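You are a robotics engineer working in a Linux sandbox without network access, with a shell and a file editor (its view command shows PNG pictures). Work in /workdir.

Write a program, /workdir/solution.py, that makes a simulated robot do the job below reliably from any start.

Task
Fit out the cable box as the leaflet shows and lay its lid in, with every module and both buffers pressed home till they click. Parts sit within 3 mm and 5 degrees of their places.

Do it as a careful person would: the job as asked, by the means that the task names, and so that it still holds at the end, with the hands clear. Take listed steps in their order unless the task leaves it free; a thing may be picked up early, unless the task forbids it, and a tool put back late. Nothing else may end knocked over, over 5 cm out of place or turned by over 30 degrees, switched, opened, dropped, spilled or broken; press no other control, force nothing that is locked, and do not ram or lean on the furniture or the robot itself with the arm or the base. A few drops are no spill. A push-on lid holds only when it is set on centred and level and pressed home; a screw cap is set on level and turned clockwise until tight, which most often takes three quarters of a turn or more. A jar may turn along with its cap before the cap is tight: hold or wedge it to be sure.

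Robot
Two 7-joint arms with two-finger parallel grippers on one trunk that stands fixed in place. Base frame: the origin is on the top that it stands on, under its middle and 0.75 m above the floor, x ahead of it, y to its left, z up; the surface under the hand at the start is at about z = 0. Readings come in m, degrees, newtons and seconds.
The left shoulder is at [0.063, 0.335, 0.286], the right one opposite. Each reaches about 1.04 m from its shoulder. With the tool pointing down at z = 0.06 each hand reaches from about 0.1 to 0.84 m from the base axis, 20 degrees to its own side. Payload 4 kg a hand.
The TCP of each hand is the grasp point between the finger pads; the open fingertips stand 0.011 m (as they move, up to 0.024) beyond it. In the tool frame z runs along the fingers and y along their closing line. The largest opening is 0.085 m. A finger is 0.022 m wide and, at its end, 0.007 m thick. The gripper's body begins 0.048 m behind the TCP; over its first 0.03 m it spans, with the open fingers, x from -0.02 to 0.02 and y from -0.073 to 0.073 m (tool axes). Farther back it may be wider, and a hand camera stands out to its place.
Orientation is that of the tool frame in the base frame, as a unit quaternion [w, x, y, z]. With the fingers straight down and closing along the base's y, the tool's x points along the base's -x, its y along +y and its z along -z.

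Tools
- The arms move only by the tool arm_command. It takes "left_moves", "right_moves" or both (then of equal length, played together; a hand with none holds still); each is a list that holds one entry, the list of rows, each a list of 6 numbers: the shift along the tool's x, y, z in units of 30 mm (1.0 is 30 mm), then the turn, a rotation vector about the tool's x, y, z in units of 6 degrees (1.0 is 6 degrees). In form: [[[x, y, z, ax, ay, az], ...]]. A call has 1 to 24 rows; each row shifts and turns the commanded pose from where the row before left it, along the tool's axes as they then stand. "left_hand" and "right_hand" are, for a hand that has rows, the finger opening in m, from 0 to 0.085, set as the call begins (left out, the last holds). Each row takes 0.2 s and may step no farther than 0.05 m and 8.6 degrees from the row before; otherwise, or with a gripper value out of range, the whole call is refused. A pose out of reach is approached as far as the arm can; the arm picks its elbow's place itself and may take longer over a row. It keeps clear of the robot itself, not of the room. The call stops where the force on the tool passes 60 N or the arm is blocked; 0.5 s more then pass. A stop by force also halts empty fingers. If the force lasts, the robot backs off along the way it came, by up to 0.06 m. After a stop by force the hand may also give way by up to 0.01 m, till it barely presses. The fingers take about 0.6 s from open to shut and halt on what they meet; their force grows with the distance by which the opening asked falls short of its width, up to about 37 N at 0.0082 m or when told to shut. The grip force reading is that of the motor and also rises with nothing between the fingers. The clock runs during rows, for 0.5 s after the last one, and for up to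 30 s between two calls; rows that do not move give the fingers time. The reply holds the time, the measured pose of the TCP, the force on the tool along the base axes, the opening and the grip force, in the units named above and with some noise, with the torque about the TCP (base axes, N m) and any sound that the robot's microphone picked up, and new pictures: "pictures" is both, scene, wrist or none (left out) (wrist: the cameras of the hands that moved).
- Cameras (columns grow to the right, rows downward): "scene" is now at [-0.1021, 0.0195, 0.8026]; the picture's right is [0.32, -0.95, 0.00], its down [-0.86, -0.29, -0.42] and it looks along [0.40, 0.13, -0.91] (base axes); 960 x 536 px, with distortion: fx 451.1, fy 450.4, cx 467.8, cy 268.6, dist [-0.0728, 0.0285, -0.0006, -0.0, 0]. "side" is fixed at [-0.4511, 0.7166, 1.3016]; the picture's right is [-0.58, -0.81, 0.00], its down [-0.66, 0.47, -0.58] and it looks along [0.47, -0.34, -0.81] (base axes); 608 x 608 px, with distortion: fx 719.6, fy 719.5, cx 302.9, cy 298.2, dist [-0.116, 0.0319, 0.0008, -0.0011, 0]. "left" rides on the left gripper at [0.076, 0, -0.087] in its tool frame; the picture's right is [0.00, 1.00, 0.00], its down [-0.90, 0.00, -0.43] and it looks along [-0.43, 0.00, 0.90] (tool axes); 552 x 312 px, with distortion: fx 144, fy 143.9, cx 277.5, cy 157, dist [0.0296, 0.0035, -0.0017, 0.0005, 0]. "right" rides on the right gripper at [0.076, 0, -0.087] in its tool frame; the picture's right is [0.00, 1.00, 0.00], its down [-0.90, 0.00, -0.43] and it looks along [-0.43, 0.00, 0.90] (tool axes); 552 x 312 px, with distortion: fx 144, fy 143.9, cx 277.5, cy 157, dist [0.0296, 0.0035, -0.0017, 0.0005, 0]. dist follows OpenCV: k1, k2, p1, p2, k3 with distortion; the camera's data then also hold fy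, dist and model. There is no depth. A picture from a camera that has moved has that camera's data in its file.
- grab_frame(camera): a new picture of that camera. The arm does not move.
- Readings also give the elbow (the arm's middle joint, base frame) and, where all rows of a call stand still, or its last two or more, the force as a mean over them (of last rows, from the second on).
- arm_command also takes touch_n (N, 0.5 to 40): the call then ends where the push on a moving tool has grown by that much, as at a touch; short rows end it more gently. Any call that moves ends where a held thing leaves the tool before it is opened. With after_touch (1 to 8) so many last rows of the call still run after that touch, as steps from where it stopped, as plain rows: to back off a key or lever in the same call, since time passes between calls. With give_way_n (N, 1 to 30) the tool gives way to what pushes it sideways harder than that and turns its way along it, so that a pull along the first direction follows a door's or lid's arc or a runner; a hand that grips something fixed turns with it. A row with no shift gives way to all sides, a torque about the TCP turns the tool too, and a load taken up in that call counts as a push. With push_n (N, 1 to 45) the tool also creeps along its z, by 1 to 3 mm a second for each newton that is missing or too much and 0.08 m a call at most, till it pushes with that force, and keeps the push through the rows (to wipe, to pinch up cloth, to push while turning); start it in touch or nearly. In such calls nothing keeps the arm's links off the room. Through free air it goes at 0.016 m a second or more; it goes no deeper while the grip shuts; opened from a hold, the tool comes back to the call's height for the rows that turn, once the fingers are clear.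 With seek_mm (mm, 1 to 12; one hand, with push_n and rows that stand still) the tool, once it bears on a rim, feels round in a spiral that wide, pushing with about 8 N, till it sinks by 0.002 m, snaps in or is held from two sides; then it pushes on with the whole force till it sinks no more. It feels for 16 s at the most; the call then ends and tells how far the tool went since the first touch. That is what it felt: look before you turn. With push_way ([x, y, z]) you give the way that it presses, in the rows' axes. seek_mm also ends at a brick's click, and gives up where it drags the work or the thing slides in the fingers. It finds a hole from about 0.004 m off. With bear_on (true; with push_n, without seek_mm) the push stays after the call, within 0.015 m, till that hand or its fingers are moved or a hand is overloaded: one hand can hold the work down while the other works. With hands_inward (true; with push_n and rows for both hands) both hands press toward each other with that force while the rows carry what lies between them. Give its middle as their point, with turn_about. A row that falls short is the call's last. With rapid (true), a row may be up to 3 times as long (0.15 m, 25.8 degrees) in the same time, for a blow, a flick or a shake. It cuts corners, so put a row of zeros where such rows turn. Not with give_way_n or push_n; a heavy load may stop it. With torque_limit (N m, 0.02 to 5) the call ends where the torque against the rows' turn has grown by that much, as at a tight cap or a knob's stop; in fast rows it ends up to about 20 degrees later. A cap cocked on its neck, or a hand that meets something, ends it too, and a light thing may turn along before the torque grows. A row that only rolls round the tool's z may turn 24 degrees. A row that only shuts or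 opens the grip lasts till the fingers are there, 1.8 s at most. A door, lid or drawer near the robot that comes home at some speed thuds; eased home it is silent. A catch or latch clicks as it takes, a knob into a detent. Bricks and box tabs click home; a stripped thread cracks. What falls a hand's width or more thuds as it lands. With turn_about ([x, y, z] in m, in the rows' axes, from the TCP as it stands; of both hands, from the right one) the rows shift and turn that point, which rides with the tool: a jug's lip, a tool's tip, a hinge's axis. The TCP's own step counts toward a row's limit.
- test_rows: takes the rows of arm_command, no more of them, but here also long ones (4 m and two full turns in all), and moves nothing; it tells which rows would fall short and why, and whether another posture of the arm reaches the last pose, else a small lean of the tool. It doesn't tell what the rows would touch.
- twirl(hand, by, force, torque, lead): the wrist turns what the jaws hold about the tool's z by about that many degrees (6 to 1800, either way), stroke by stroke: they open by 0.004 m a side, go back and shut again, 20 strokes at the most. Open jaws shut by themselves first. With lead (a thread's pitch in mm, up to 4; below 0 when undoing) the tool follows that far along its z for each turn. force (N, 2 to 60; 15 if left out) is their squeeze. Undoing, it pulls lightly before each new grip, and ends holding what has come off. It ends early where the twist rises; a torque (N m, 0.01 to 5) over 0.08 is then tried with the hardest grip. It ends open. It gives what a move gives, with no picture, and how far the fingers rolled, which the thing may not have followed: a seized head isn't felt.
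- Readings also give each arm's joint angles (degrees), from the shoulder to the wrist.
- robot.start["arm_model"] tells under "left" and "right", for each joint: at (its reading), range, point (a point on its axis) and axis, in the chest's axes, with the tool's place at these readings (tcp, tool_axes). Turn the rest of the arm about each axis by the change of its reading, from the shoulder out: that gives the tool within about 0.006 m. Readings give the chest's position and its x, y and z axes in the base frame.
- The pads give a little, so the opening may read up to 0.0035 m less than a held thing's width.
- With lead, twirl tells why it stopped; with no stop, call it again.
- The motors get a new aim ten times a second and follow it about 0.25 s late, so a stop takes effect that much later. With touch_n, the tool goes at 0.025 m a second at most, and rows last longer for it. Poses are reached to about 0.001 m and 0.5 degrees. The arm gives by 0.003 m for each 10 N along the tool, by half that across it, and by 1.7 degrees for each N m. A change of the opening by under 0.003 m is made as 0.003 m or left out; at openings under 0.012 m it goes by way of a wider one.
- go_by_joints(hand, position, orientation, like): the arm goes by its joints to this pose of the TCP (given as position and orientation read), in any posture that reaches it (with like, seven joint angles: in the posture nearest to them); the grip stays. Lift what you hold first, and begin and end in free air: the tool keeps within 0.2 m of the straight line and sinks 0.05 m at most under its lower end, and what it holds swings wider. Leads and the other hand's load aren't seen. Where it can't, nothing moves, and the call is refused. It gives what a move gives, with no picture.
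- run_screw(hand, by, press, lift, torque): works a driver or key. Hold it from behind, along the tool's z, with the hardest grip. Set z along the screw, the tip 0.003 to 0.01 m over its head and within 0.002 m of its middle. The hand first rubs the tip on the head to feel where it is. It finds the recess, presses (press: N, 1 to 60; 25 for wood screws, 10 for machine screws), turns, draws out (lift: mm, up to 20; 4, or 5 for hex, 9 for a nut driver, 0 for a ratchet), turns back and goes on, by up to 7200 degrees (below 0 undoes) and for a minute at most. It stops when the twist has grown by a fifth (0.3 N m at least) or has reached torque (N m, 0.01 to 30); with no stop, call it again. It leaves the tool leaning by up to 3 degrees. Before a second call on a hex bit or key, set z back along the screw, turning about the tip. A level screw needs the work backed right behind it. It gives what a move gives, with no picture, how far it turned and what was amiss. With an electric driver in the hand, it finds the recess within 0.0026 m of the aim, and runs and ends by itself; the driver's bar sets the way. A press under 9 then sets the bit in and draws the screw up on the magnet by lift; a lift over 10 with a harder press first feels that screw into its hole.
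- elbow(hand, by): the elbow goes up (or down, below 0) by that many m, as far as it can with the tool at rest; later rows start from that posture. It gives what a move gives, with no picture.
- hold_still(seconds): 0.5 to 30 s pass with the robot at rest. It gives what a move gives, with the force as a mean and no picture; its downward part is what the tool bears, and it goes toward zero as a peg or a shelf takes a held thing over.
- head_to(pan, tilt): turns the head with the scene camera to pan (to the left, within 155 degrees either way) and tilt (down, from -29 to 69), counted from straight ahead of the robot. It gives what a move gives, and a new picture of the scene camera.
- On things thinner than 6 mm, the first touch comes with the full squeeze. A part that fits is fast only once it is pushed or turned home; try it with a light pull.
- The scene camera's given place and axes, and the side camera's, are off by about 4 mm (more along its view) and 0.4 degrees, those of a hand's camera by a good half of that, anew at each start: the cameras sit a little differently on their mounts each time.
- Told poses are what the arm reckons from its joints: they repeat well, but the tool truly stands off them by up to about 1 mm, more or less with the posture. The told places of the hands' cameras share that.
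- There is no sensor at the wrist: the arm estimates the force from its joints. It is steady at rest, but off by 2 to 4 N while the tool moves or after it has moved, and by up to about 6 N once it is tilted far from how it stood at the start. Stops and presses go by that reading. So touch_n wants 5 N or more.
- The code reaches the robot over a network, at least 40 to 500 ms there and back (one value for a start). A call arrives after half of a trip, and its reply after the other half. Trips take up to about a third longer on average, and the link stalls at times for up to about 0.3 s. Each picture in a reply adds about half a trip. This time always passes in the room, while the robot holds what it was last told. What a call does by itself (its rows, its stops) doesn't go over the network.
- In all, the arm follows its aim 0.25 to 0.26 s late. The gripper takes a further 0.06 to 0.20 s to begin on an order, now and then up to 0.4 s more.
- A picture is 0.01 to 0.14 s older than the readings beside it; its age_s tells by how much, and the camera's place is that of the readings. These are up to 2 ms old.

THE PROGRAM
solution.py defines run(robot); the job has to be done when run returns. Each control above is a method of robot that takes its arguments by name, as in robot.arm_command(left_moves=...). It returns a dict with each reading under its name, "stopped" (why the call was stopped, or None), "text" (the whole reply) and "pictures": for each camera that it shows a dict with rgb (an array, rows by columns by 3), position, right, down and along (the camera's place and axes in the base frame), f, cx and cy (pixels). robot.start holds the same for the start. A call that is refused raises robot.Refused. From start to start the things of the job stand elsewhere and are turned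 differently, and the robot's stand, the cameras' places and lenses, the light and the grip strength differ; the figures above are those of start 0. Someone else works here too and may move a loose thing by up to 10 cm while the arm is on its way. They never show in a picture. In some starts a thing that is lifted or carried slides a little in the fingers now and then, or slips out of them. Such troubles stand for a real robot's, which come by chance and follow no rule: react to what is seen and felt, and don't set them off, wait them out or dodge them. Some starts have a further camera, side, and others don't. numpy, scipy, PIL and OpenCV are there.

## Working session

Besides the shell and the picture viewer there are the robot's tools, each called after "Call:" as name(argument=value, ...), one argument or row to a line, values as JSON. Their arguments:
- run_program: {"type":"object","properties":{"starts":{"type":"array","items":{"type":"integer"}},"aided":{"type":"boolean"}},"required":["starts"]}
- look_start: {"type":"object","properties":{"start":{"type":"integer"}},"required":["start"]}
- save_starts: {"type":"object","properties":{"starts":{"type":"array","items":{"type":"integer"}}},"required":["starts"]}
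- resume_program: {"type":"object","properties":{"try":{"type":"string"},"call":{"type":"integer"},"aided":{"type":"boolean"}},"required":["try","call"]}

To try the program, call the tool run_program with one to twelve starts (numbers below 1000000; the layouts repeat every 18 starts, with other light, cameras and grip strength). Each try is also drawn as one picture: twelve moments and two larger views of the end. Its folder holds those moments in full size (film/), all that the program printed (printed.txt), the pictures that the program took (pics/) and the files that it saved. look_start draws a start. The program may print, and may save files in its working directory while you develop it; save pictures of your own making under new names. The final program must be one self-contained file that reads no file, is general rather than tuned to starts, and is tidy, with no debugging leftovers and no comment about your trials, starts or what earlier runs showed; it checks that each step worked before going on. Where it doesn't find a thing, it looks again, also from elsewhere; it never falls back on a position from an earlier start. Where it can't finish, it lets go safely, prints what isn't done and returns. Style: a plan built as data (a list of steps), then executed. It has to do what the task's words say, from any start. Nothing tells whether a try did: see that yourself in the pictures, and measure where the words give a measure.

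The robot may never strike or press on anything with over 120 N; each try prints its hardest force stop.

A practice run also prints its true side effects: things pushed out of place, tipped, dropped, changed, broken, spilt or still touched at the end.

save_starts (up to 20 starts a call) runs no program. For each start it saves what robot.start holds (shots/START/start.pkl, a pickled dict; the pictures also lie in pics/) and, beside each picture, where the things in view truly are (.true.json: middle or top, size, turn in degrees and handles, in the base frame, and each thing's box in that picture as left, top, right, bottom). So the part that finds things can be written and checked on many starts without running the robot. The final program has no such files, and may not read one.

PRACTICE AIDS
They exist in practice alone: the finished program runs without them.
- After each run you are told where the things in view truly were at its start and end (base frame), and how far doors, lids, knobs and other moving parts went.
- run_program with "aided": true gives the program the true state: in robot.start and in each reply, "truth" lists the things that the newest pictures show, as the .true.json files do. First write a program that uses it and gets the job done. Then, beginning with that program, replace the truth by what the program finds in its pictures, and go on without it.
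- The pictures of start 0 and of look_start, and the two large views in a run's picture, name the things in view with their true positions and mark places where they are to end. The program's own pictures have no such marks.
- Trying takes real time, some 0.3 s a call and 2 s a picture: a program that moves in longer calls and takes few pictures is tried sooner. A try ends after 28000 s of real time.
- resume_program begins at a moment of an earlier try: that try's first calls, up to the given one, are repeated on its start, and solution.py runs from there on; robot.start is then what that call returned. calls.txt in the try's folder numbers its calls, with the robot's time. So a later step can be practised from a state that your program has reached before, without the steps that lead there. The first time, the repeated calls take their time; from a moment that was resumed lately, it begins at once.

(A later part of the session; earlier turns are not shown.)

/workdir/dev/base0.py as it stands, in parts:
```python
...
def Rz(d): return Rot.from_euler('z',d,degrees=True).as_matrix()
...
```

```bash
cd /workdir; ls runs/003_start0; sed -n 2,50p runs/003_start0/printed.txt | cut -c1-400; head -c 900 runs/003_start0/calls.txt
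cat > dev/vis.py <<'EOF'
import numpy as np, cv2, pickle
def project(pic,P):
    P=np.asarray(P,float)-pic['position']
    z=P@np.asarray(pic['along']); x=P@np.asarray(pic['right'])/z; y=P@np.asarray(pic['down'])/z
    k1,k2,p1,p2,k3=pic['dist']; r2=x*x+y*y; k=1+k1*r2+k2*r2*r2+k3*r2**3
    xd=x*k+2*p1*x*y+p2*(r2+2*x*x); yd=y*k+p1*(r2+2*y*y)+2*p2*x*y
    u=pic['f']*xd+pic['cx']; v=pic['fy']*yd+pic['cy']
    bad=(z<=0.01)|(r2>8)
    return np.stack([np.where(bad,-1e3,u),np.where(bad,-1e3,v)],-1)
def rect(pic,c,ex,ey,w,h,res):
    U,V=np.meshgrid((np.arange(int(w/res))+.5)*res-w/2,(np.arange(int(h/res))+.5)*res-h/2)
    P=np.asarray(c)+U[...,None]*np.asarray(ex)+V[...,None]*np.asarray(ey)
    uv=project(pic,P).astype(np.float32)
    return cv2.remap(pic['rgb'],uv[...,0],uv[...,1],cv2.INTER_CUBIC),uv
EOF
python3 - <<'EOF'
import sys; sys.path.insert(0,'dev')
from vis import *; from base0 import *
S=pickle.load(open('runs/003_start0/shots.pkl','rb'))
c=np.array([0.544,0.168,0.132]); Y=Rz(3)
n=Y@np.array([-0.808,0,0.589]); up=Y@np.array([0.589,0,0.808]); lf=Y@np.array([0,1,0])
im,_=rect(S[-1][2],c,-lf,-up,0.46,0.36,0.00035)
cv2.imwrite('dev/a.png',im[:,:,::-1])
cv2.imwrite('dev/b.png',cv2.resize(S[7][2]['rgb'][::-1,::-1,::-1],None,fx=2.5,fy=2.5,interpolation=cv2.INTER_CUBIC))
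EOF
```

```text
calls.txt
film
film.png
pics
printed.txt
shots.pkl
solution.py
move left [0.35 0.6  0.3 ] err mm [-0.2 -0.9 -0.2] deg [0.11 0.   0.  ] None [3.2, 18.9, 62.8, 94.7, -17.2, 76.9, -117.8] [1.5, -0.3, 1.0] 2.1
t: 2.1
left_position: [0.3498, 0.5991, 0.2998]
left_orientation: [0.0, 0.0, 1.0, 0.001]
left_ft_force: [1.5, -0.3, 1.0]
left_torque: [0.13, 0.25, 0.0]
left_grip_width: 0.0851
left_grip_force: 0.0
left_joint angles: [3.2, 18.9, 62.8, 94.7, -17.2, 76.9, -117.8]
left_elbow: [0.2022, 0.3311, 0.6821]
right_position: [0.3754, 0.0253, 0.2991]
right_orientation: [0.0, 0.0, 1.0, 0.0]
right_ft_force: [-0.2, 0.6, -0.2]
right_torque: [-0.09, 0.0, 0.01]
right_grip_width: 0.0851
right_grip_force: 0.1
right_joint angles: [48.5, 23.4, 0.5, 78.3, -0.2, 78.4, 132.0]
right_elbow: [0.175, -0.208, 0.6721]
left joints allow a turn about the tool's z of: [310.0, -100.0]
chest position: [-0.0, 0.0, 0.2859]
chest axes: [[1.0, 0.0, 0.0], [0.0, 1.0, 0.0], [0.0, 0.0, 1.0]]
head pan, tilt: [18.6, 65.1]
['stopped', 'text', 't', 'left_position', 'left_orientation', 'left_ft_force', 'left_torque', 'left_grip_width', 'left_grip_force', 'left_joint angles', 'left_elbow', 'right_position', 'right_orientation', 'right_ft_force', 'right_torque', 'right_grip_width', 'right_grip_force', 'right_joint angles', 'right_elbow', "left joints allow a turn about the tool's z of", 'chest position', 'chest axes', '
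move right [0.6202 0.0118 0.2945] err mm [ 1.1 -0.4 -0.1] deg [ 0.06 -0.37 -0.06] None [42.3, 32.5, 6.6, 70.9, 14.8, 54.0, 139.1] [0.9, 1.2, -3.6] 3.9
taken ['stopped', 'text', 'taken', 'truth', 'pictures']
move right [0.616  0.0917 0.2945] err mm [-0.9 -0.2 -0.5] deg [-0.15  0.46  0.12] None [48.6, 39.6, 6.7, 58.6, 16.7, 60.8, 133.3] [-0.8, 0.4, -2.9] 5.1
move right [0.6119 0.1716 0.2945] err mm [ 0.1 -0.6  0.6] deg [-0.28 -0.02  0.03] None [53.0, 50.5, 7.8, 37.0, 14.9, 73.2, 132.0] [0.0, 1.0, -2.0] 6.2
move right [0.6077 0.2514 0.2945] err mm [ -0.5 -20.8  -0.3] deg [ 0.52  0.25 -0.05] None [54.1, 66.2, 8.7, 2.9, 12.9, 91.2, 133.7] [0.9, 0.9, -3.4] 8.5
move right [0.6035 0.3313 0.2945] err mm [  3.2 -98.1  -0.9] deg [0.66 0.25 0.03] None [54.2, 67.1, 8.8, 1.1, 12.9, 92.0, 133.7] [0.6, 0.7, -3.1] 9.8
move right [0.5623 0.3292 0.2379] err mm [ 35.4 -82.2  45.5] deg [ 0.84  0.73 -0.13] None [55.7, 67.7, 15.0, 1.7, 7.3, 91.0, 132.2] [0.8, 1.2, -2.5] 12.3
move right [0.5665 0.2493 0.2379] err mm [ 1.7 -1.   3.4] deg [0.29 0.47 0.  ] None [61.6, 58.3, 16.1, 31.2, 9.1, 73.0, 126.6] [-0.2, 1.0, -1.1] 13.8
move right [0.5707 0.1694 0.2379] err mm [-1.6  0.6 -3.2] deg [ 0.04 -0.6   0.3 ] None [59.8, 46.7, 15.2, 56.3, 11.0, 59.4, 128.0] [0.4, 1.1, -1.5] 15.1
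move right [0.5749 0.0895 0.2379] err mm [-0.1 -0.   0.8] deg [-0.08 -0.12 -0.14] None [57.2, 38.0, 16.7, 72.9, 11.5, 49.7, 131.1] [-0.1, 3.2, -2.7] 16.4
move right [0.5791 0.0096 0.2379] err mm [-1.1  0.2 -0.2] deg [ 0.05  0.24 -0.05] None [51.5, 30.9, 15.5, 85.9, 13.4, 41.5, 135.0] [-0.3, 2.2, -4.2] 17.5
move right [0.5379 0.0075 0.1813] err mm [ 0.4 -0.8  0.5] deg [-0.17  0.1  -0.  ] None [57.8, 31.8, 19.4, 97.0, 15.6, 31.4, 128.1] [-0.8, 1.9, -2.8] 18.6
move right [0.5337 0.0874 0.1813] err mm [-0.1  1.  -0.1] deg [-0.39 -0.13  0.05] None [62.0, 38.4, 17.8, 84.2, 15.2, 40.1, 123.0] [0.3, 2.1, -4.0] 19.8
move right [0.5295 0.1672 0.1813] err mm [-0.5 -0.6 -0.2] deg [-0.11 -0.23 -0.25] None [65.3, 45.7, 17.7, 69.4, 12.4, 48.9, 121.2] [0.3, 1.2, -1.9] 20.9
move right [0.5253 0.2471 0.1813] err mm [-0.1  0.7  1. ] deg [ 0.33 -0.12  0.11] None [66.3, 55.3, 15.7, 48.5, 11.7, 61.1, 119.9] [-1.2, 1.0, -2.1] 22.0
move right [0.5211 0.327  0.1813] err mm [-0.4 -2.  -0.5] deg [0.32 0.47 0.11] None [64.7, 75.7, 26.2, 2.1, -1.1, 87.2, 121.7] [0.2, 0.6, -2.3] 24.3
move right [0.48   0.3249 0.1248] err mm [-0.3  2.4  1.5] deg [-0.3  -0.24 -0.09] None [73.7, 70.2, 32.2, 27.9, -5.3, 71.2, 118.5] [0.4, 0.2, -3.7] 26.5
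move right [0.4841 0.245  0.1248] err mm [ 1.2 -1.1 -1.4] deg [-0.   -0.01  0.19] None [77.0, 57.2, 31.4, 60.5, -2.2, 51.0, 122.0] [-0.9, 1.5, -2.3] 28.6
move right [0.4883 0.1651 0.1248] err mm [-1.2  0.7  0.3] deg [ 0.63  0.01 -0.09] None [77.4, 48.8, 32.5, 80.1, -1.8, 38.2, 125.9] [-1.0, 1.2, -3.6] 29.7
move right [0.4925 0.0852 0.1248] err mm [ 0.2 -0.2  1.1] deg [-0.01  0.21 -0.28] None [75.6, 42.4, 33.5, 94.5, -0.4, 29.0, 129.8] [-0.7, -0.1, -1.7] 30.8
move right [0.4967 0.0053 0.1248] err mm [-0.1  0.1  0.2] deg [-0.36 -0.38  0.16] None [69.9, 36.3, 31.8, 106.4, 3.2, 20.7, 133.6] [-0.3, 2.3, -1.3] 31.9
move right [ 0.3  -0.05  0.25] err mm [-1.   0.3 -1. ] deg [-0.11  0.46 -0.23] None [71.0, 11.9, 25.9, 105.4, -5.3, 63.7, 136.5] [0.0, -0.5, 0.0] 33.9
move right [ 0.3 -0.3  0.3] err mm [ 1.5 -0.3 -0.4] deg [ 0.11 -0.11  0.34] None [57.4, -12.3, 41.3, 116.0, 8.3, 73.6, 161.2] [-1.0, 0.8, -1.1] 35.8
1 2.1 s arm_command
2 3.9 s arm_command
3 4.0 s grab_frame
4 5.1 s arm_command
5 5.2 s grab_frame
6 6.2 s arm_command
7 6.3 s grab_frame
8 8.5 s arm_command
9 8.6 s grab_frame
10 9.8 s arm_command
11 9.9 s grab_frame
12 12.3 s arm_command
13 12.4 s grab_frame
14 13.8 s arm_command
15 13.9 s grab_frame
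16 15.1 s arm_command
17 15.2 s grab_frame
18 16.4 s arm_command
19 16.5 s grab_frame
20 17.5 s arm_command
21 17.6 s grab_frame
22 18.6 s arm_command
23 18.7 s grab_frame
24 19.8 s arm_command
25 19.9 s grab_frame
26 20.9 s arm_command
27 21.0 s grab_frame
28 22.0 s arm_command
29 22.1 s grab_frame
30 24.3 s arm_command
31 24.4 s grab_frame
32 26.5 s arm_command
33 26.6 s grab_frame
34 28.6 s arm_command
35 28.7 s grab_frame
36 29.7 s arm_command
37 29.8 s grab_frame
38 30.8 s arm_command
39 30.9 s grab_frame
40 31.9 s arm_command
41 32.0 s grab_frame
42 33.9 s arm_command
43 35.8 s arm_co
```

View /workdir/dev/a.png

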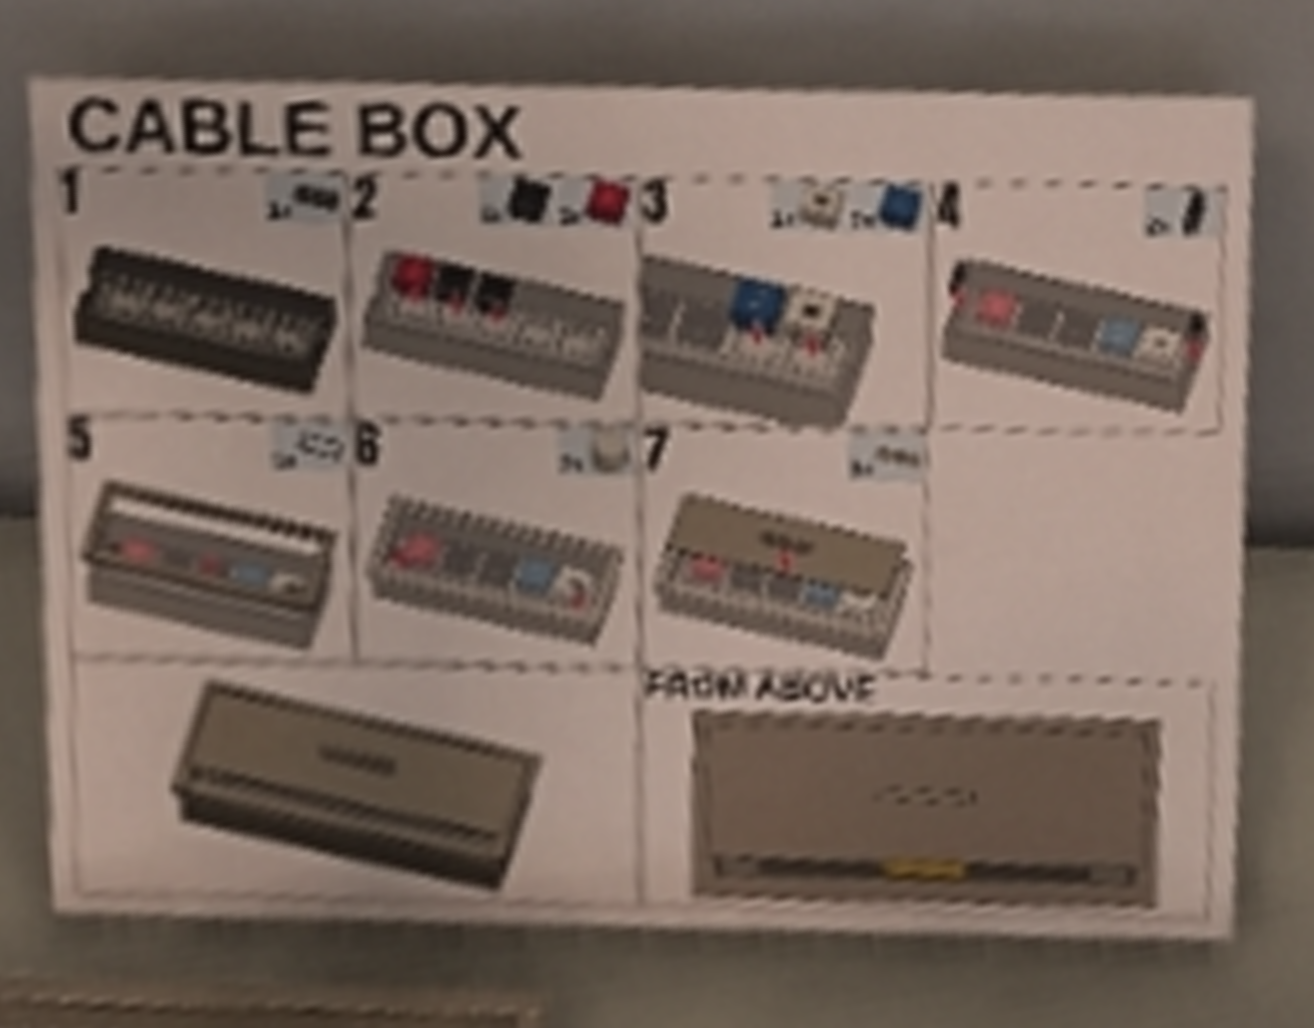

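View /workdir/dev/b.png

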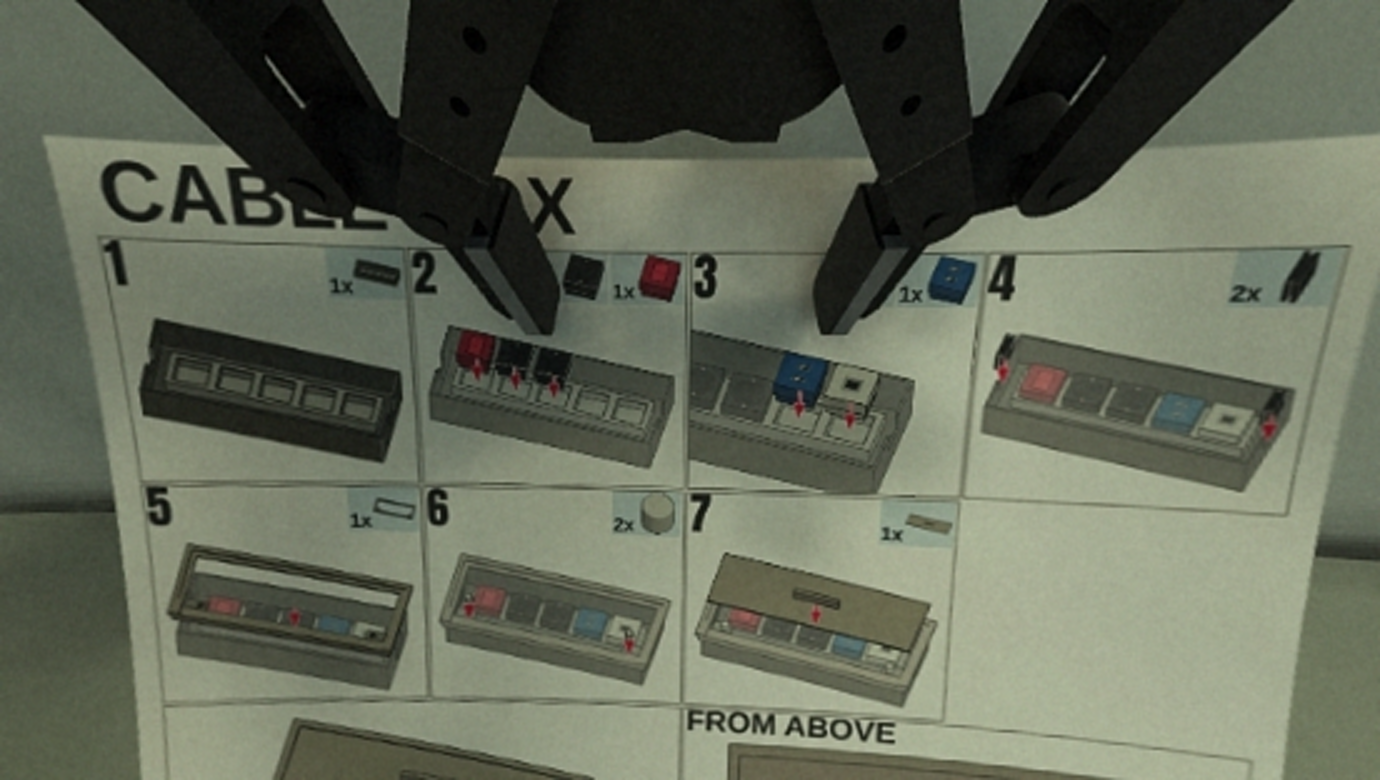

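```bash
cd /workdir; cat > dev/leaf.py <<'EOF'
import sys; sys.path.insert(0,'dev')
from vis import *; from base0 import *
S=pickle.load(open('runs/003_start0/shots.pkl','rb'))
c=np.array([0.544,0.168,0.132]); Y=Rz(3)
a=np.radians(59)
up=Y@np.array([np.cos(a),0,np.sin(a)]); lf=Y@np.array([0,1,0])
G=np.max([s[2]['rgb'].mean(2) for s in S[:-1]],0)
mask=cv2.erode((G>60).astype(np.uint8),np.ones((7,7)))
def fuse(u,v,w=0.11,h=0.09,res=0.00016):
    cc=c-lf*u+up*v
    L=[]
    for s in S[:-1]:
        im,uv=rect(s[2],cc,-lf,-up,w,h,res)
        m=cv2.remap(mask,uv[...,0],uv[...,1],cv2.INTER_NEAREST)
        H,W=m.shape
        J=np.array([uv[H//2,W//2+5]-uv[H//2,W//2-5],uv[H//2+5,W//2]-uv[H//2-5,W//2]])/10/res/1000
        sc=np.linalg.svd(J)[1].min()
        if m.mean()>0.7: L.append((sc*(m.mean()>0.97),sc,im,m))
    L.sort(key=lambda t:-t[0])
    ref=cv2.cvtColor(L[0][2],cv2.COLOR_RGB2GRAY).astype(np.float32)
    acc=0;ws=0
    for _,sc,im,m in L:
        if sc<0.7*L[0][1]: continue
        g=cv2.cvtColor(im,cv2.COLOR_RGB2GRAY).astype(np.float32)
        Hm=np.eye(3,dtype=np.float32)
        try:
            for k in (41,15,5): cc_,Hm=cv2.findTransformECC(ref,g,Hm,cv2.MOTION_HOMOGRAPHY,(3,50,1e-5),m,k)
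        except Exception: continue
        if cc_<0.93: continue
        im2=cv2.warpPerspective(im,Hm,ref.shape[::-1],flags=cv2.INTER_CUBIC|cv2.WARP_INVERSE_MAP).astype(float)
        m2=cv2.warpPerspective(m,Hm,ref.shape[::-1],flags=cv2.WARP_INVERSE_MAP).astype(float)[...,None]*sc**4
        acc=acc+im2*m2; ws=ws+m2
    o=acc/np.maximum(ws,1e-6)
    o=o/np.percentile(o.reshape(-1,3),90,axis=0)*235
    o=o+1.5*(o-cv2.GaussianBlur(o,(0,0),5))
    return (255*(np.clip(o,0,255)/255)**0.75).astype(np.uint8)
g=np.vstack([np.hstack([fuse(-0.057,0.068),fuse(0.045,0.068),fuse(0.147,0.068)]),np.hstack([fuse(-0.155,-0.015),fuse(-0.057,-0.015),fuse(0.045,-0.015)])])
cv2.imwrite('dev/a.png',g[:,:,::-1])
cv2.imwrite('dev/b.png',np.hstack([fuse(-0.1,-0.1,0.16,0.09,0.0002),fuse(0.095,-0.1,0.19,0.09,0.0002)])[:,:,::-1])
EOF
python3 dev/leaf.py
```

```text
(no output)
```

View /workdir/dev/a.png

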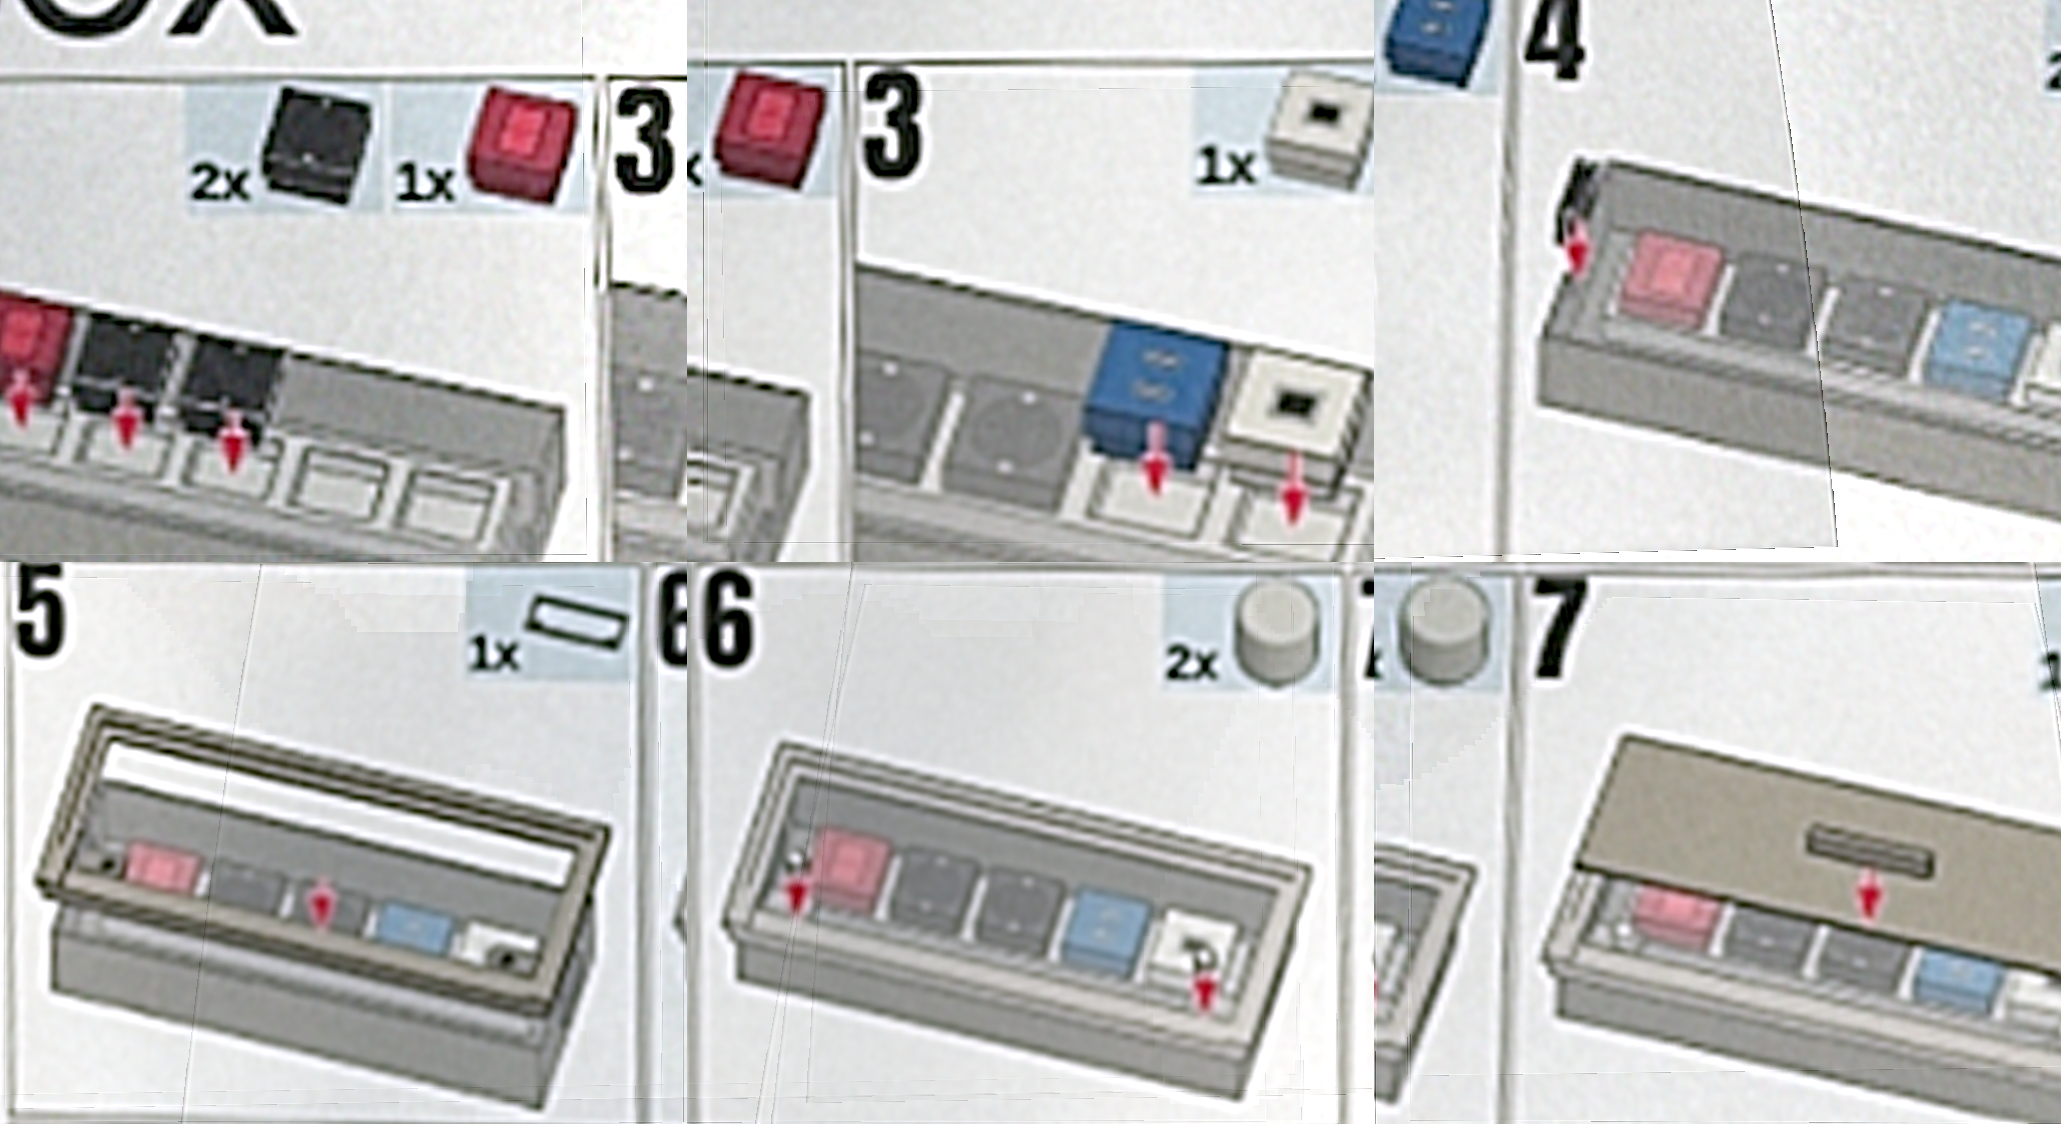

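View /workdir/dev/b.png

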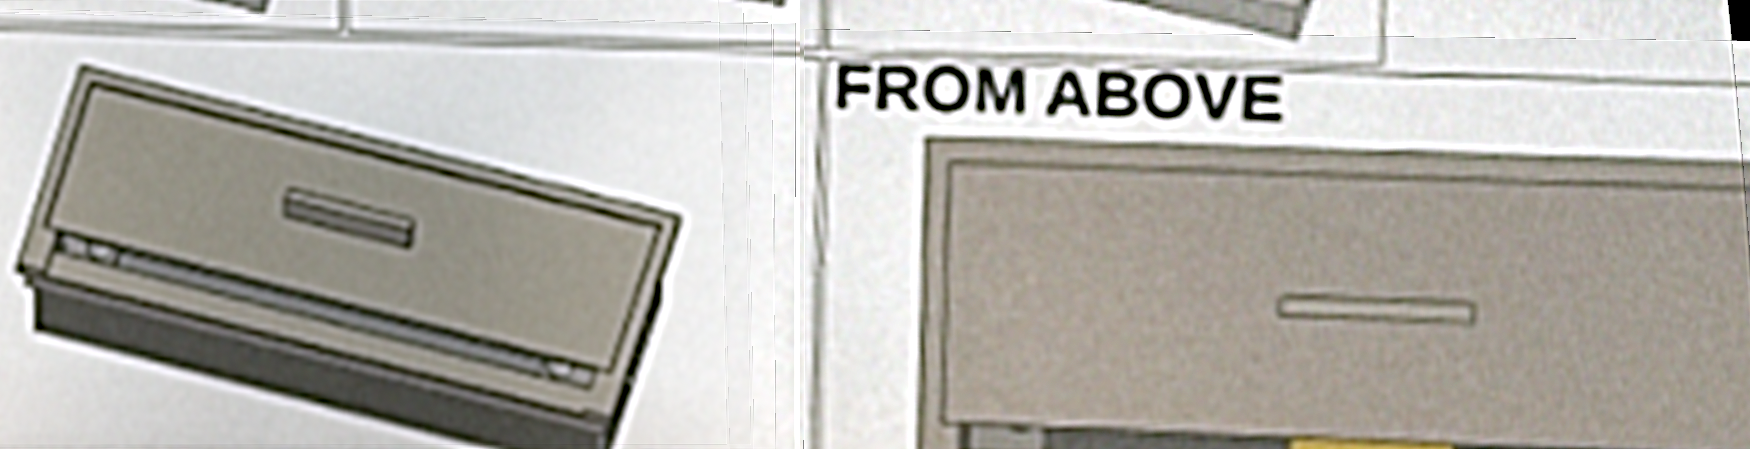

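```bash
cd /workdir
cat > dev/base0.py <<'EOF'
import numpy as np, pickle
from scipy.spatial.transform import Rotation as Rot
def q2R(q): return Rot.from_quat([q[1],q[2],q[3],q[0]]).as_matrix()
def Rz(d): return Rot.from_euler('z',d,degrees=True).as_matrix()
def Ry(d): return Rot.from_euler('y',d,degrees=True).as_matrix()
def Rx(d): return Rot.from_euler('x',d,degrees=True).as_matrix()
DOWN=np.diag([-1.,1,-1])
CAM=np.array([0.076,0,-0.087])
class B:
    def __init__(s,robot):
        s.r=robot; s.last=robot.start; s.shots=[]; s.cmd={h:s.pose(h) for h in ('left','right')}; s.log=open('log.txt','w')
    def say(s,*a): print(*a,file=s.log,flush=True)
    def pose(s,h): return np.array(s.last[h+'_position']),q2R(s.last[h+'_orientation'])
    def rows(s,h,p,R,step=0.045,p0=None,R0=None,turn=8):
        if p0 is None: p0,R0=s.cmd[h]
        p=np.array(p,float)
        rv=Rot.from_matrix(R0.T@R).as_rotvec(degrees=True)
        n=int(max(1,np.ceil(np.linalg.norm(p-p0)/step),np.ceil(np.linalg.norm(rv)/turn)))
        rows=[]
        for i in range(n):
            Ri=R0@Rot.from_rotvec(rv*i/n,degrees=True).as_matrix()
            rows.append(list(map(float,[*(Ri.T@(p-p0)/n/0.03),*(rv/n/6)])))
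        return rows
    def move(s,h,p,R,step=0.045,still=0,grip=None,**kw):
        rows=s.rows(h,p,R,step)+[[0.]*6]*still; p=np.array(p,float)
        if grip is not None: kw[h+'_hand']=grip
        for i in range(0,len(rows),24):
            s.last=s.r.arm_command(**{h+'_moves':[rows[i:i+24]]},**kw)
            if s.last['stopped']: break
        p1,R1=s.pose(h)
        s.cmd[h]=(p,R) if not s.last['stopped'] and np.linalg.norm(p1-p)<0.005 else (p1,R1)
        s.say('move',h,np.round(p,4),'err',np.round((p1-p)*1000,1),np.round(Rot.from_matrix(R1.T@R).as_rotvec(degrees=True),2),s.last['stopped'],s.last[h+'_joint angles'],s.last[h+'_ft_force'],s.last[h+'_grip_width'],s.last['t'],s.extra())
        return s.last
    def extra(s):
        return [l for l in s.last['text'].split('\n') if not l.startswith(('left','right','t:','chest','head'))]
    def snap(s,c,tag=''):
        r=s.r.grab_frame(camera=c); pic=r['pictures'][c]
        if c in ('left','right'): pic['tool']=s.pose(c); pic['width']=s.last[c+'_grip_width']
        pic['q']={h:s.last[h+'_joint angles'] for h in ('left','right')}; pic['tools']={h:s.pose(h) for h in ('left','right')}
        s.shots.append((tag,c,pic,r.get('truth'))); return r
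    def save(s): pickle.dump(s.shots,open('shots.pkl','wb'))
EOF
cat dev/base0.py > solution.py; cat >> solution.py <<'EOF'
def run(robot):
    b=B(robot)
    def look(h,tgt,yaw,z,tag,off=0.04,pitch=0):
        R=Rz(yaw)@Ry(pitch)@DOWN
        p=np.array([tgt[0],tgt[1],z])+Rz(yaw)@np.array([off,0,0])
        b.move(h,p,R,still=2); b.snap(h,tag)
    b.move('left',[0.37,0.6,0.25],DOWN)
    r=robot.test_rows(right_moves=[b.rows('right',[0.0,0.0,0.05],DOWN,0.1)]); b.say(r)
    r=robot.test_rows(right_moves=[b.rows('right',[0.3,0.0,0.05],DOWN,0.1)]); b.say(r)
    r=robot.test_rows(right_moves=[b.rows('right',[0.9,0.3,0.05],DOWN,0.1)]); b.say(r)
    r=robot.test_rows(right_moves=[b.rows('right',[0.3,0.0,0.05],Rz(170)@DOWN,0.1,turn=30)]); b.say(r)
    r=robot.test_rows(right_moves=[b.rows('right',[0.3,0.0,0.05],Rz(-170)@DOWN,0.1,turn=30)]); b.say(r)
    for yaw,off,z in [(25,0.076,0.05),(25,0.0,0.045),(25,-0.03,0.02),(25,-0.03,0.06),(-20,0.0,0.05),(-65,0,0.05),(-65,0,0.02),(-65,0.04,0.02),(-65,0.076,0.02),(-65,0.076,0.08)]:
        look('left',(0.369,0.63),yaw,z,'grommet',off)
    for y in (0.50,0.43,0.36,0.29,0.22):
        look('left',(0.349,y),0,0.045,'frame',0.03)
    for y in (0.22,0.36,0.50):
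        look('left',(0.349,y),0,0.045,'frame',0.06 if y<0.4 else 0.11)
    look('left',(0.349,0.5),-45,0.045,'frame',0.0)
    look('left',(0.33,0.48),-90,0.045,'frame',0.05)
    look('left',(0.33,0.5),0,0.045,'frame',0.0)
    look('left',(0.33,0.5),90,0.045,'frame',0.02)
    look('left',(0.25,0.4),0,0.1,'holder',0.03)
    for yaw,off,z in [(0,0.05,0.06),(-27,0.05,0.035),(-27,0.02,0.03),(20,0.03,0.035),(63,0.03,0.035),(63,0.07,0.035)]:
        look('left',(0.183,0.325),yaw,z,'buffer',off)
    b.move('left',[0.3,0.45,0.15],DOWN)
    b.move('left',[0.3,0.6,0.25],DOWN)
    look('right',(0.196,0.121),0,0.2,'box',0.06)
    for y in (0.26,0.19,0.12,0.05,-0.02):
        look('right',(0.196,y),0,0.085,'box',0.076)
    look('right',(0.196,-0.02),45,0.085,'box',0.03)
    for y in (-0.08,-0.02,0.05,0.12,0.19):
        look('right',(0.196,y),90,0.085,'box',0.04)
    for t,tag in [((0.166,-0.104),'switch'),((0.267,-0.087),'socket'),((0.144,-0.212),'charger')]:
        look('right',t,30,0.09,tag,0.076)
        look('right',t,0,0.055,tag,0.076)
        look('right',t,0,0.055,tag,0.02)
        look('right',t,0,0.09,tag,0.04)
    for y in (-0.18,-0.049,0.08):
        look('right',(0.366,y),0,0.06,'lid',0.03)
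    look('right',(0.366,-0.049),0,0.04,'lid',0.0)
    look('right',(0.366,-0.049),0,0.06,'lid',0.0)
    look('right',(0.366,-0.049),90,0.06,'lid',0.0)
    b.move('right',[0.3,0.1,0.2],Rz(45)@DOWN)
    look('right',(0.048,0.156),45,0.1,'data',0.076)
    b.save()
EOF
```

```text
(no output)
```

Call:
run_program(
  starts=[0],
  aided=true,
)

```text
start 0: the program ran to its end; ended at 119 s after 129 calls; force stops 0; side effects: none; picture: runs/004_start0/film.png
truly, at the start (base frame, m): cable box middle [0.196, 0.121, 0.029], turned -90.0 degrees; cord grommet middle [0.369, 0.63, 0.015], turned 25.0 degrees; cord grommet middle [-0.009, 0.312, 0.015], turned 19.0 degrees; flap frame middle [0.349, 0.359, 0.011], turned -89.0 degrees; flap lid middle [0.366, -0.049, 0.009], turned -89.0 degrees; switch module middle [0.166, -0.104, 0.016], turned 101.0 degrees; socket module middle [0.267, -0.087, 0.016], turned -129.0 degrees; socket module middle [0.189, -0.295, 0.016], turned 66.0 degrees; charger module middle [0.144, -0.212, 0.016], turned -127.0 degrees; data module middle [0.048, 0.156, 0.016], turned 176.0 degrees; lid buffer middle [0.183, 0.325, 0.006], turned 153.0 degrees; lid buffer middle [0.102, 0.149, 0.006], turned -175.0 degrees; cable box leaflet middle [0.544, 0.168, 0.132], turned -87.0 degrees; buffer holder middle [0.222, 0.426, 0.006], turned -89.0 degrees
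truly, at the end (base frame, m): cable box middle [0.196, 0.121, 0.029], turned -90.0 degrees; cord grommet middle [0.369, 0.63, 0.015], turned 25.0 degrees; cord grommet middle [-0.009, 0.312, 0.015], turned 19.0 degrees; flap frame middle [0.349, 0.359, 0.011], turned -89.0 degrees; flap lid middle [0.366, -0.049, 0.009], turned -89.0 degrees; switch module middle [0.166, -0.104, 0.016], turned 101.0 degrees; socket module middle [0.267, -0.087, 0.016], turned -129.0 degrees; socket module middle [0.189, -0.295, 0.016], turned 66.0 degrees; charger module middle [0.144, -0.212, 0.016], turned -127.0 degrees; data module middle [0.048, 0.156, 0.016], turned 176.0 degrees; lid buffer middle [0.183, 0.325, 0.006], turned 153.0 degrees; lid buffer middle [0.102, 0.149, 0.006], turned -175.0 degrees; buffer holder middle [0.222, 0.426, 0.006], turned -89.0 degrees; cable box leaflet middle [0.544, 0.168, 0.132], turned -87.0 degrees
```

Call:
save_starts(
  starts=[18,19,20,22,27,36,37,38],
)

```text
shots/18: start.pkl, pics/000_scene.true.json, pics/000_right.true.json, pics/000_left.true.json, pics/000_side.true.json
shots/19: start.pkl, 
shots/20: start.pkl, pics/000_scene.true.json, pics/000_right.true.json, pics/000_left.true.json, pics/000_side.true.json
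shots/22: start.pkl, pics/000_scene.true.json, pics/000_right.true.json, pics/000_left.true.json, pics/000_side.true.json
shots/27: start.pkl, pics/000_scene.true.json, pics/000_right.true.json, pics/000_left.true.json, pics/000_side.true.json
shots/36: start.pkl, pics/000_scene.true.json, pics/000_right.true.json, pics/000_left.true.json, pics/000_side.true.json
shots/37: start.pkl, 
shots/38: start.pkl, pics/000_scene.true.json, pics/000_right.true.json, pics/000_left.true.json, pics/000_side.true.json
```

```bash
cd /workdir; sed -n 2,6p runs/004_start0/log.txt | cut -c1-900; grep -v "\[\]$" runs/004_start0/log.txt | grep ^move | cut -c1-300; sed -n 7,14p runs/004_start0/log.txt | cut -c1-90
python3 - <<'EOF'
import pickle,json,os,cv2,numpy as np
for i in [0,18,36,1,19,37,2,20,38,4,22,9,27]:
    d=pickle.load(open(f'shots/{i}/start.pkl','rb'))
    f=f'shots/{i}/pics/000_scene.true.json'
    T=json.load(open(f))['things'] if os.path.exists(f) else None
    print(i,list(d['pictures']),d.get('head pan, tilt'),d['pictures']['scene']['position'],d['pictures']['left']['f'],d['left_position'],T and [(t['centre'],t['yaw']) for t in T[:2]])
S=pickle.load(open('runs/004_start0/shots.pkl','rb'))
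print([(i,s[0]) for i,s in enumerate(S) if i==0 or S[i-1][0]!=s[0]])
EOF
cat >> dev/vis.py <<'EOF'
def enh(im,g=0.6):
    im=im.astype(float); im=im/np.percentile(im.reshape(-1,3),95,axis=0)*0.85
    return (255*np.clip(im,0,1)**g).astype(np.uint8)
def sheet(ims,cols,path='dev/a.png'):
    h=max(i.shape[0] for i in ims); w=max(i.shape[1] for i in ims)
    rows=-(-len(ims)//cols); o=np.zeros((rows*h,cols*w,3),np.uint8)
    for k,i in enumerate(ims):
        if i.ndim==2: i=np.dstack([i]*3)
        o[k//cols*h:k//cols*h+i.shape[0],k%cols*w:k%cols*w+i.shape[1]]=i
    cv2.imwrite(path,o[:,:,::-1])
def crop(pic,P,r=40,z=5,g=0.6,label=None):
    u,v=project(pic,P)
    M=np.array([[z,0,z*(r-u)],[0,z,z*(r-v)]],float)
    o=cv2.warpAffine(enh(pic['rgb'],g),M,(int(2*r*z),int(2*r*z)),flags=cv2.INTER_CUBIC)
    if label is not None: cv2.putText(o,str(label),(3,16),0,0.55,(255,255,0),1)
    return o
EOF
python3 - <<'EOF'
import sys; sys.path.insert(0,'dev')
from vis import *
S=pickle.load(open('runs/004_start0/shots.pkl','rb'))
sheet([crop(s[2],[0.369,0.63,0.015],45,4,0.5,i) for i,s in enumerate(S) if s[0]=='grommet']+[crop(s[2],[0.183,0.325,0.006],18,10,0.9,i) for i,s in enumerate(S) if s[0]=='buffer'][1:],5)
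EOF
```

```text
{'stopped': None, 'text': "right hand would fall short: row 4, 5 (row 4: the arm would meet the robot's body; short by 0.016 m and 0.0 degrees; no clear posture reaches the last pose from here)", 'right hand would fall short': "row 4, 5 (row 4: the arm would meet the robot's body; short by 0.016 m and 0.0 degrees; no clear posture reaches the last pose from here)", 'truth': [{'name': 'cable box', 'centre': [0.196, 0.121, 0.029], 'size': [0.32, 0.125, 0.058], 'yaw': -90.0, 'tilt': 0, 'foot_top_z': [0.0, 0.058]}, {'name': 'cord grommet', 'centre': [0.369, 0.63, 0.015], 'size': [0.012, 0.038, 0.03], 'yaw': 25.0, 'tilt': 0, 'foot_top_z': [0.0, 0.03]}, {'name': 'cord grommet', 'centre': [-0.009, 0.312, 0.015], 'size': [0.012, 0.038, 0.03], 'yaw': 19.0, 'tilt': 0, 'foot_top_z': [0.0, 0.03]}, {'name': 'flap frame', 'centre': [0.349, 0.359, 0.011], 'size': [0.336, 0.141, 0.022], 'yaw': -89.0, 't
{'stopped': None, 'text': 'every row is in reach', 'every row is in reach': '', 'truth': [{'name': 'cable box', 'centre': [0.196, 0.121, 0.029], 'size': [0.32, 0.125, 0.058], 'yaw': -90.0, 'tilt': 0, 'foot_top_z': [0.0, 0.058]}, {'name': 'cord grommet', 'centre': [0.369, 0.63, 0.015], 'size': [0.012, 0.038, 0.03], 'yaw': 25.0, 'tilt': 0, 'foot_top_z': [0.0, 0.03]}, {'name': 'cord grommet', 'centre': [-0.009, 0.312, 0.015], 'size': [0.012, 0.038, 0.03], 'yaw': 19.0, 'tilt': 0, 'foot_top_z': [0.0, 0.03]}, {'name': 'flap frame', 'centre': [0.349, 0.359, 0.011], 'size': [0.336, 0.141, 0.022], 'yaw': -89.0, 'tilt': 0, 'foot_top_z': [0.0, 0.022]}, {'name': 'flap lid', 'centre': [0.366, -0.049, 0.009], 'size': [0.318, 0.101, 0.018], 'yaw': -89.0, 'tilt': 0, 'foot_top_z': [0.0, 0.018]}, {'name': 'switch module', 'centre': [0.166, -0.104, 0.016], 'size': [0.045, 0.045, 0.034], 'yaw':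 101.0, 'tilt
{'stopped': None, 'text': 'right hand would fall short: row 3, 4, 5, 6, 7 (row 3: joint 4 at its end (1 is at the shoulder); short by 0.017 m and 0.0 degrees; no clear posture reaches the last pose from here)', 'right hand would fall short': 'row 3, 4, 5, 6, 7 (row 3: joint 4 at its end (1 is at the shoulder); short by 0.017 m and 0.0 degrees; no clear posture reaches the last pose from here)', 'truth': [{'name': 'cable box', 'centre': [0.196, 0.121, 0.029], 'size': [0.32, 0.125, 0.058], 'yaw': -90.0, 'tilt': 0, 'foot_top_z': [0.0, 0.058]}, {'name': 'cord grommet', 'centre': [0.369, 0.63, 0.015], 'size': [0.012, 0.038, 0.03], 'yaw': 25.0, 'tilt': 0, 'foot_top_z': [0.0, 0.03]}, {'name': 'cord grommet', 'centre': [-0.009, 0.312, 0.015], 'size': [0.012, 0.038, 0.03], 'yaw': 19.0, 'tilt': 0, 'foot_top_z': [0.0, 0.03]}, {'name': 'flap frame', 'centre': [0.349, 0.359, 0.011], 'size': [0.336, 0
{'stopped': None, 'text': 'right hand would fall short: row 5, 6 (row 5: joint 6, 7 at its end (1 is at the shoulder); short by 0.037 m and 24.0 degrees; another posture of the arm reaches the last pose)', 'right hand would fall short': 'row 5, 6 (row 5: joint 6, 7 at its end (1 is at the shoulder); short by 0.037 m and 24.0 degrees; another posture of the arm reaches the last pose)', 'truth': [{'name': 'cable box', 'centre': [0.196, 0.121, 0.029], 'size': [0.32, 0.125, 0.058], 'yaw': -90.0, 'tilt': 0, 'foot_top_z': [0.0, 0.058]}, {'name': 'cord grommet', 'centre': [0.369, 0.63, 0.015], 'size': [0.012, 0.038, 0.03], 'yaw': 25.0, 'tilt': 0, 'foot_top_z': [0.0, 0.03]}, {'name': 'cord grommet', 'centre': [-0.009, 0.312, 0.015], 'size': [0.012, 0.038, 0.03], 'yaw': 19.0, 'tilt': 0, 'foot_top_z': [0.0, 0.03]}, {'name': 'flap frame', 'centre': [0.349, 0.359, 0.011], 'size': [0.336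, 0.141, 0.02
{'stopped': None, 'text': 'every row is in reach', 'every row is in reach': '', 'truth': [{'name': 'cable box', 'centre': [0.196, 0.121, 0.029], 'size': [0.32, 0.125, 0.058], 'yaw': -90.0, 'tilt': 0, 'foot_top_z': [0.0, 0.058]}, {'name': 'cord grommet', 'centre': [0.369, 0.63, 0.015], 'size': [0.012, 0.038, 0.03], 'yaw': 25.0, 'tilt': 0, 'foot_top_z': [0.0, 0.03]}, {'name': 'cord grommet', 'centre': [-0.009, 0.312, 0.015], 'size': [0.012, 0.038, 0.03], 'yaw': 19.0, 'tilt': 0, 'foot_top_z': [0.0, 0.03]}, {'name': 'flap frame', 'centre': [0.349, 0.359, 0.011], 'size': [0.336, 0.141, 0.022], 'yaw': -89.0, 'tilt': 0, 'foot_top_z': [0.0, 0.022]}, {'name': 'flap lid', 'centre': [0.366, -0.049, 0.009], 'size': [0.318, 0.101, 0.018], 'yaw': -89.0, 'tilt': 0, 'foot_top_z': [0.0, 0.018]}, {'name': 'switch module', 'centre': [0.166, -0.104, 0.016], 'size': [0.045, 0.045, 0.034], 'yaw': 101.0, 'tilt
move left [0.4379 0.6621 0.05  ] err [ 0.2 -1.5  0. ] [-0.27  0.17  0.07] None [-12.6, 52.
move left [0.369 0.63  0.045] err [ 0.3 -0.3  0.3] [-0.25  0.06  0.07] None [-12.7, 46.3, 
move left [0.3418 0.6173 0.02  ] err [-0.5 -0.4  0.4] [-0.27  0.17  0.07] None [-15.3, 46.
move left [0.3418 0.6173 0.06  ] err [-0.3 -0.2  0.2] [-0.25  0.06  0.07] None [-12.1, 42.
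move left [0.369 0.63  0.05 ] err [-0.4  0.1 -0.7] [-0.15 -0.21  0.19] None [-18.7, 42.1, 
move left [0.369 0.63  0.05 ] err [-0.2  0.3  0.2] [-0.06 -0.1   0.  ] None [-26.2, 39.2, 
move left [0.369 0.63  0.02 ] err [-0.1 -0.6 -0.5] [-0.16 -0.04  0.  ] None [-27.9, 42.7, 
move left [0.3859 0.5937 0.02  ] err [-0.5 -0.3 -0.8] [-0.06 -0.1   0.  ] None [-22.5, 41.
0 ['scene', 'right', 'left', 'side'] [18.6, 65.1] [-0.1021  0.0195  0.8026] 144.0 [0.4242, 0.44, 0.2641] [([0.196, 0.121, 0.029], -90.0), ([0.369, 0.63, 0.015], 25.0)]
18 ['scene', 'right', 'left', 'side'] None [-0.715   0.8914  1.5495] 144.0 [0.4702, 0.5878, 0.2646] [([0.196, 0.121, 0.029], -90.0), ([0.369, 0.629, 0.015], 25.0)]
36 ['scene', 'right', 'left', 'side'] None [ 0.5327 -0.3647  0.9567] 144.0 [0.4776, 0.5813, 0.2774] [([0.196, 0.121, 0.029], -90.0), ([0.369, 0.629, 0.015], 25.0)]
1 ['scene', 'right', 'left', 'side'] None [0.4351 0.5203 0.7098] 144.0 [0.4514, -0.0859, 0.2773] None
19 ['scene', 'right', 'left', 'side'] None [-0.0469  0.2546  0.9826] 144.0 [0.543, -0.0182, 0.3115] None
37 ['scene', 'right', 'left', 'side'] None [-0.2461  0.3709  0.8152] 144.0 [0.453, -0.0775, 0.3505] None
2 ['scene', 'right', 'left', 'side'] None [ 0.7795 -0.9828  0.6619] 144.0 [0.5431, -0.016, 0.2948] [([0.322, -0.23, 0.029], -40.0), ([0.157, -0.33, 0.015], -23.0)]
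20 ['scene', 'right', 'left', 'side'] None [ 0.51   -0.8947  0.9223] 144.0 [0.3745, -0.034, 0.2557] [([0.322, -0.23, 0.029], -40.0), ([0.157, -0.33, 0.015], -23.0)]
38 ['scene', 'right', 'left', 'side'] None [ 0.571  -1.0531  0.7299] 144.0 [0.5385, -0.0741, 0.3028] [([0.322, -0.23, 0.029], -40.0), ([0.157, -0.33, 0.015], -23.0)]
4 ['scene', 'right', 'left', 'side'] None [ 0.1788 -1.1236  0.7059] 144.0 [0.5415, -0.0486, 0.3072] [([0.214, -0.392, 0.02], -134.0), ([-0.123, 0.013, 0.006], 178.0)]
22 ['scene', 'right', 'left', 'side'] None [-0.1595  0.4319  0.7785] 144.0 [0.3729, -0.0491, 0.2471] [([0.214, -0.392, 0.02], -134.0), ([-0.123, 0.013, 0.006], 178.0)]
9 ['scene', 'right', 'left', 'side'] None [-0.1493  0.7863  1.1894] 144.0 [0.4352, 0.1486, 0.2564] [([0.152, 0.066, 0.022], 97.0), ([-0.005, 0.098, 0.008], 108.0)]
27 ['scene', 'right', 'left', 'side'] None [-0.625   0.9319  1.3654] 144.0 [0.4311, 0.1587, 0.2907] [([0.152, 0.065, 0.022], 97.0), ([-0.005, 0.098, 0.008], 108.0)]
[(0, 'grommet'), (10, 'frame'), (22, 'holder'), (23, 'buffer'), (29, 'box'), (41, 'switch'), (45, 'socket'), (49, 'charger'), (53, 'lid'), (59, 'data')]
```

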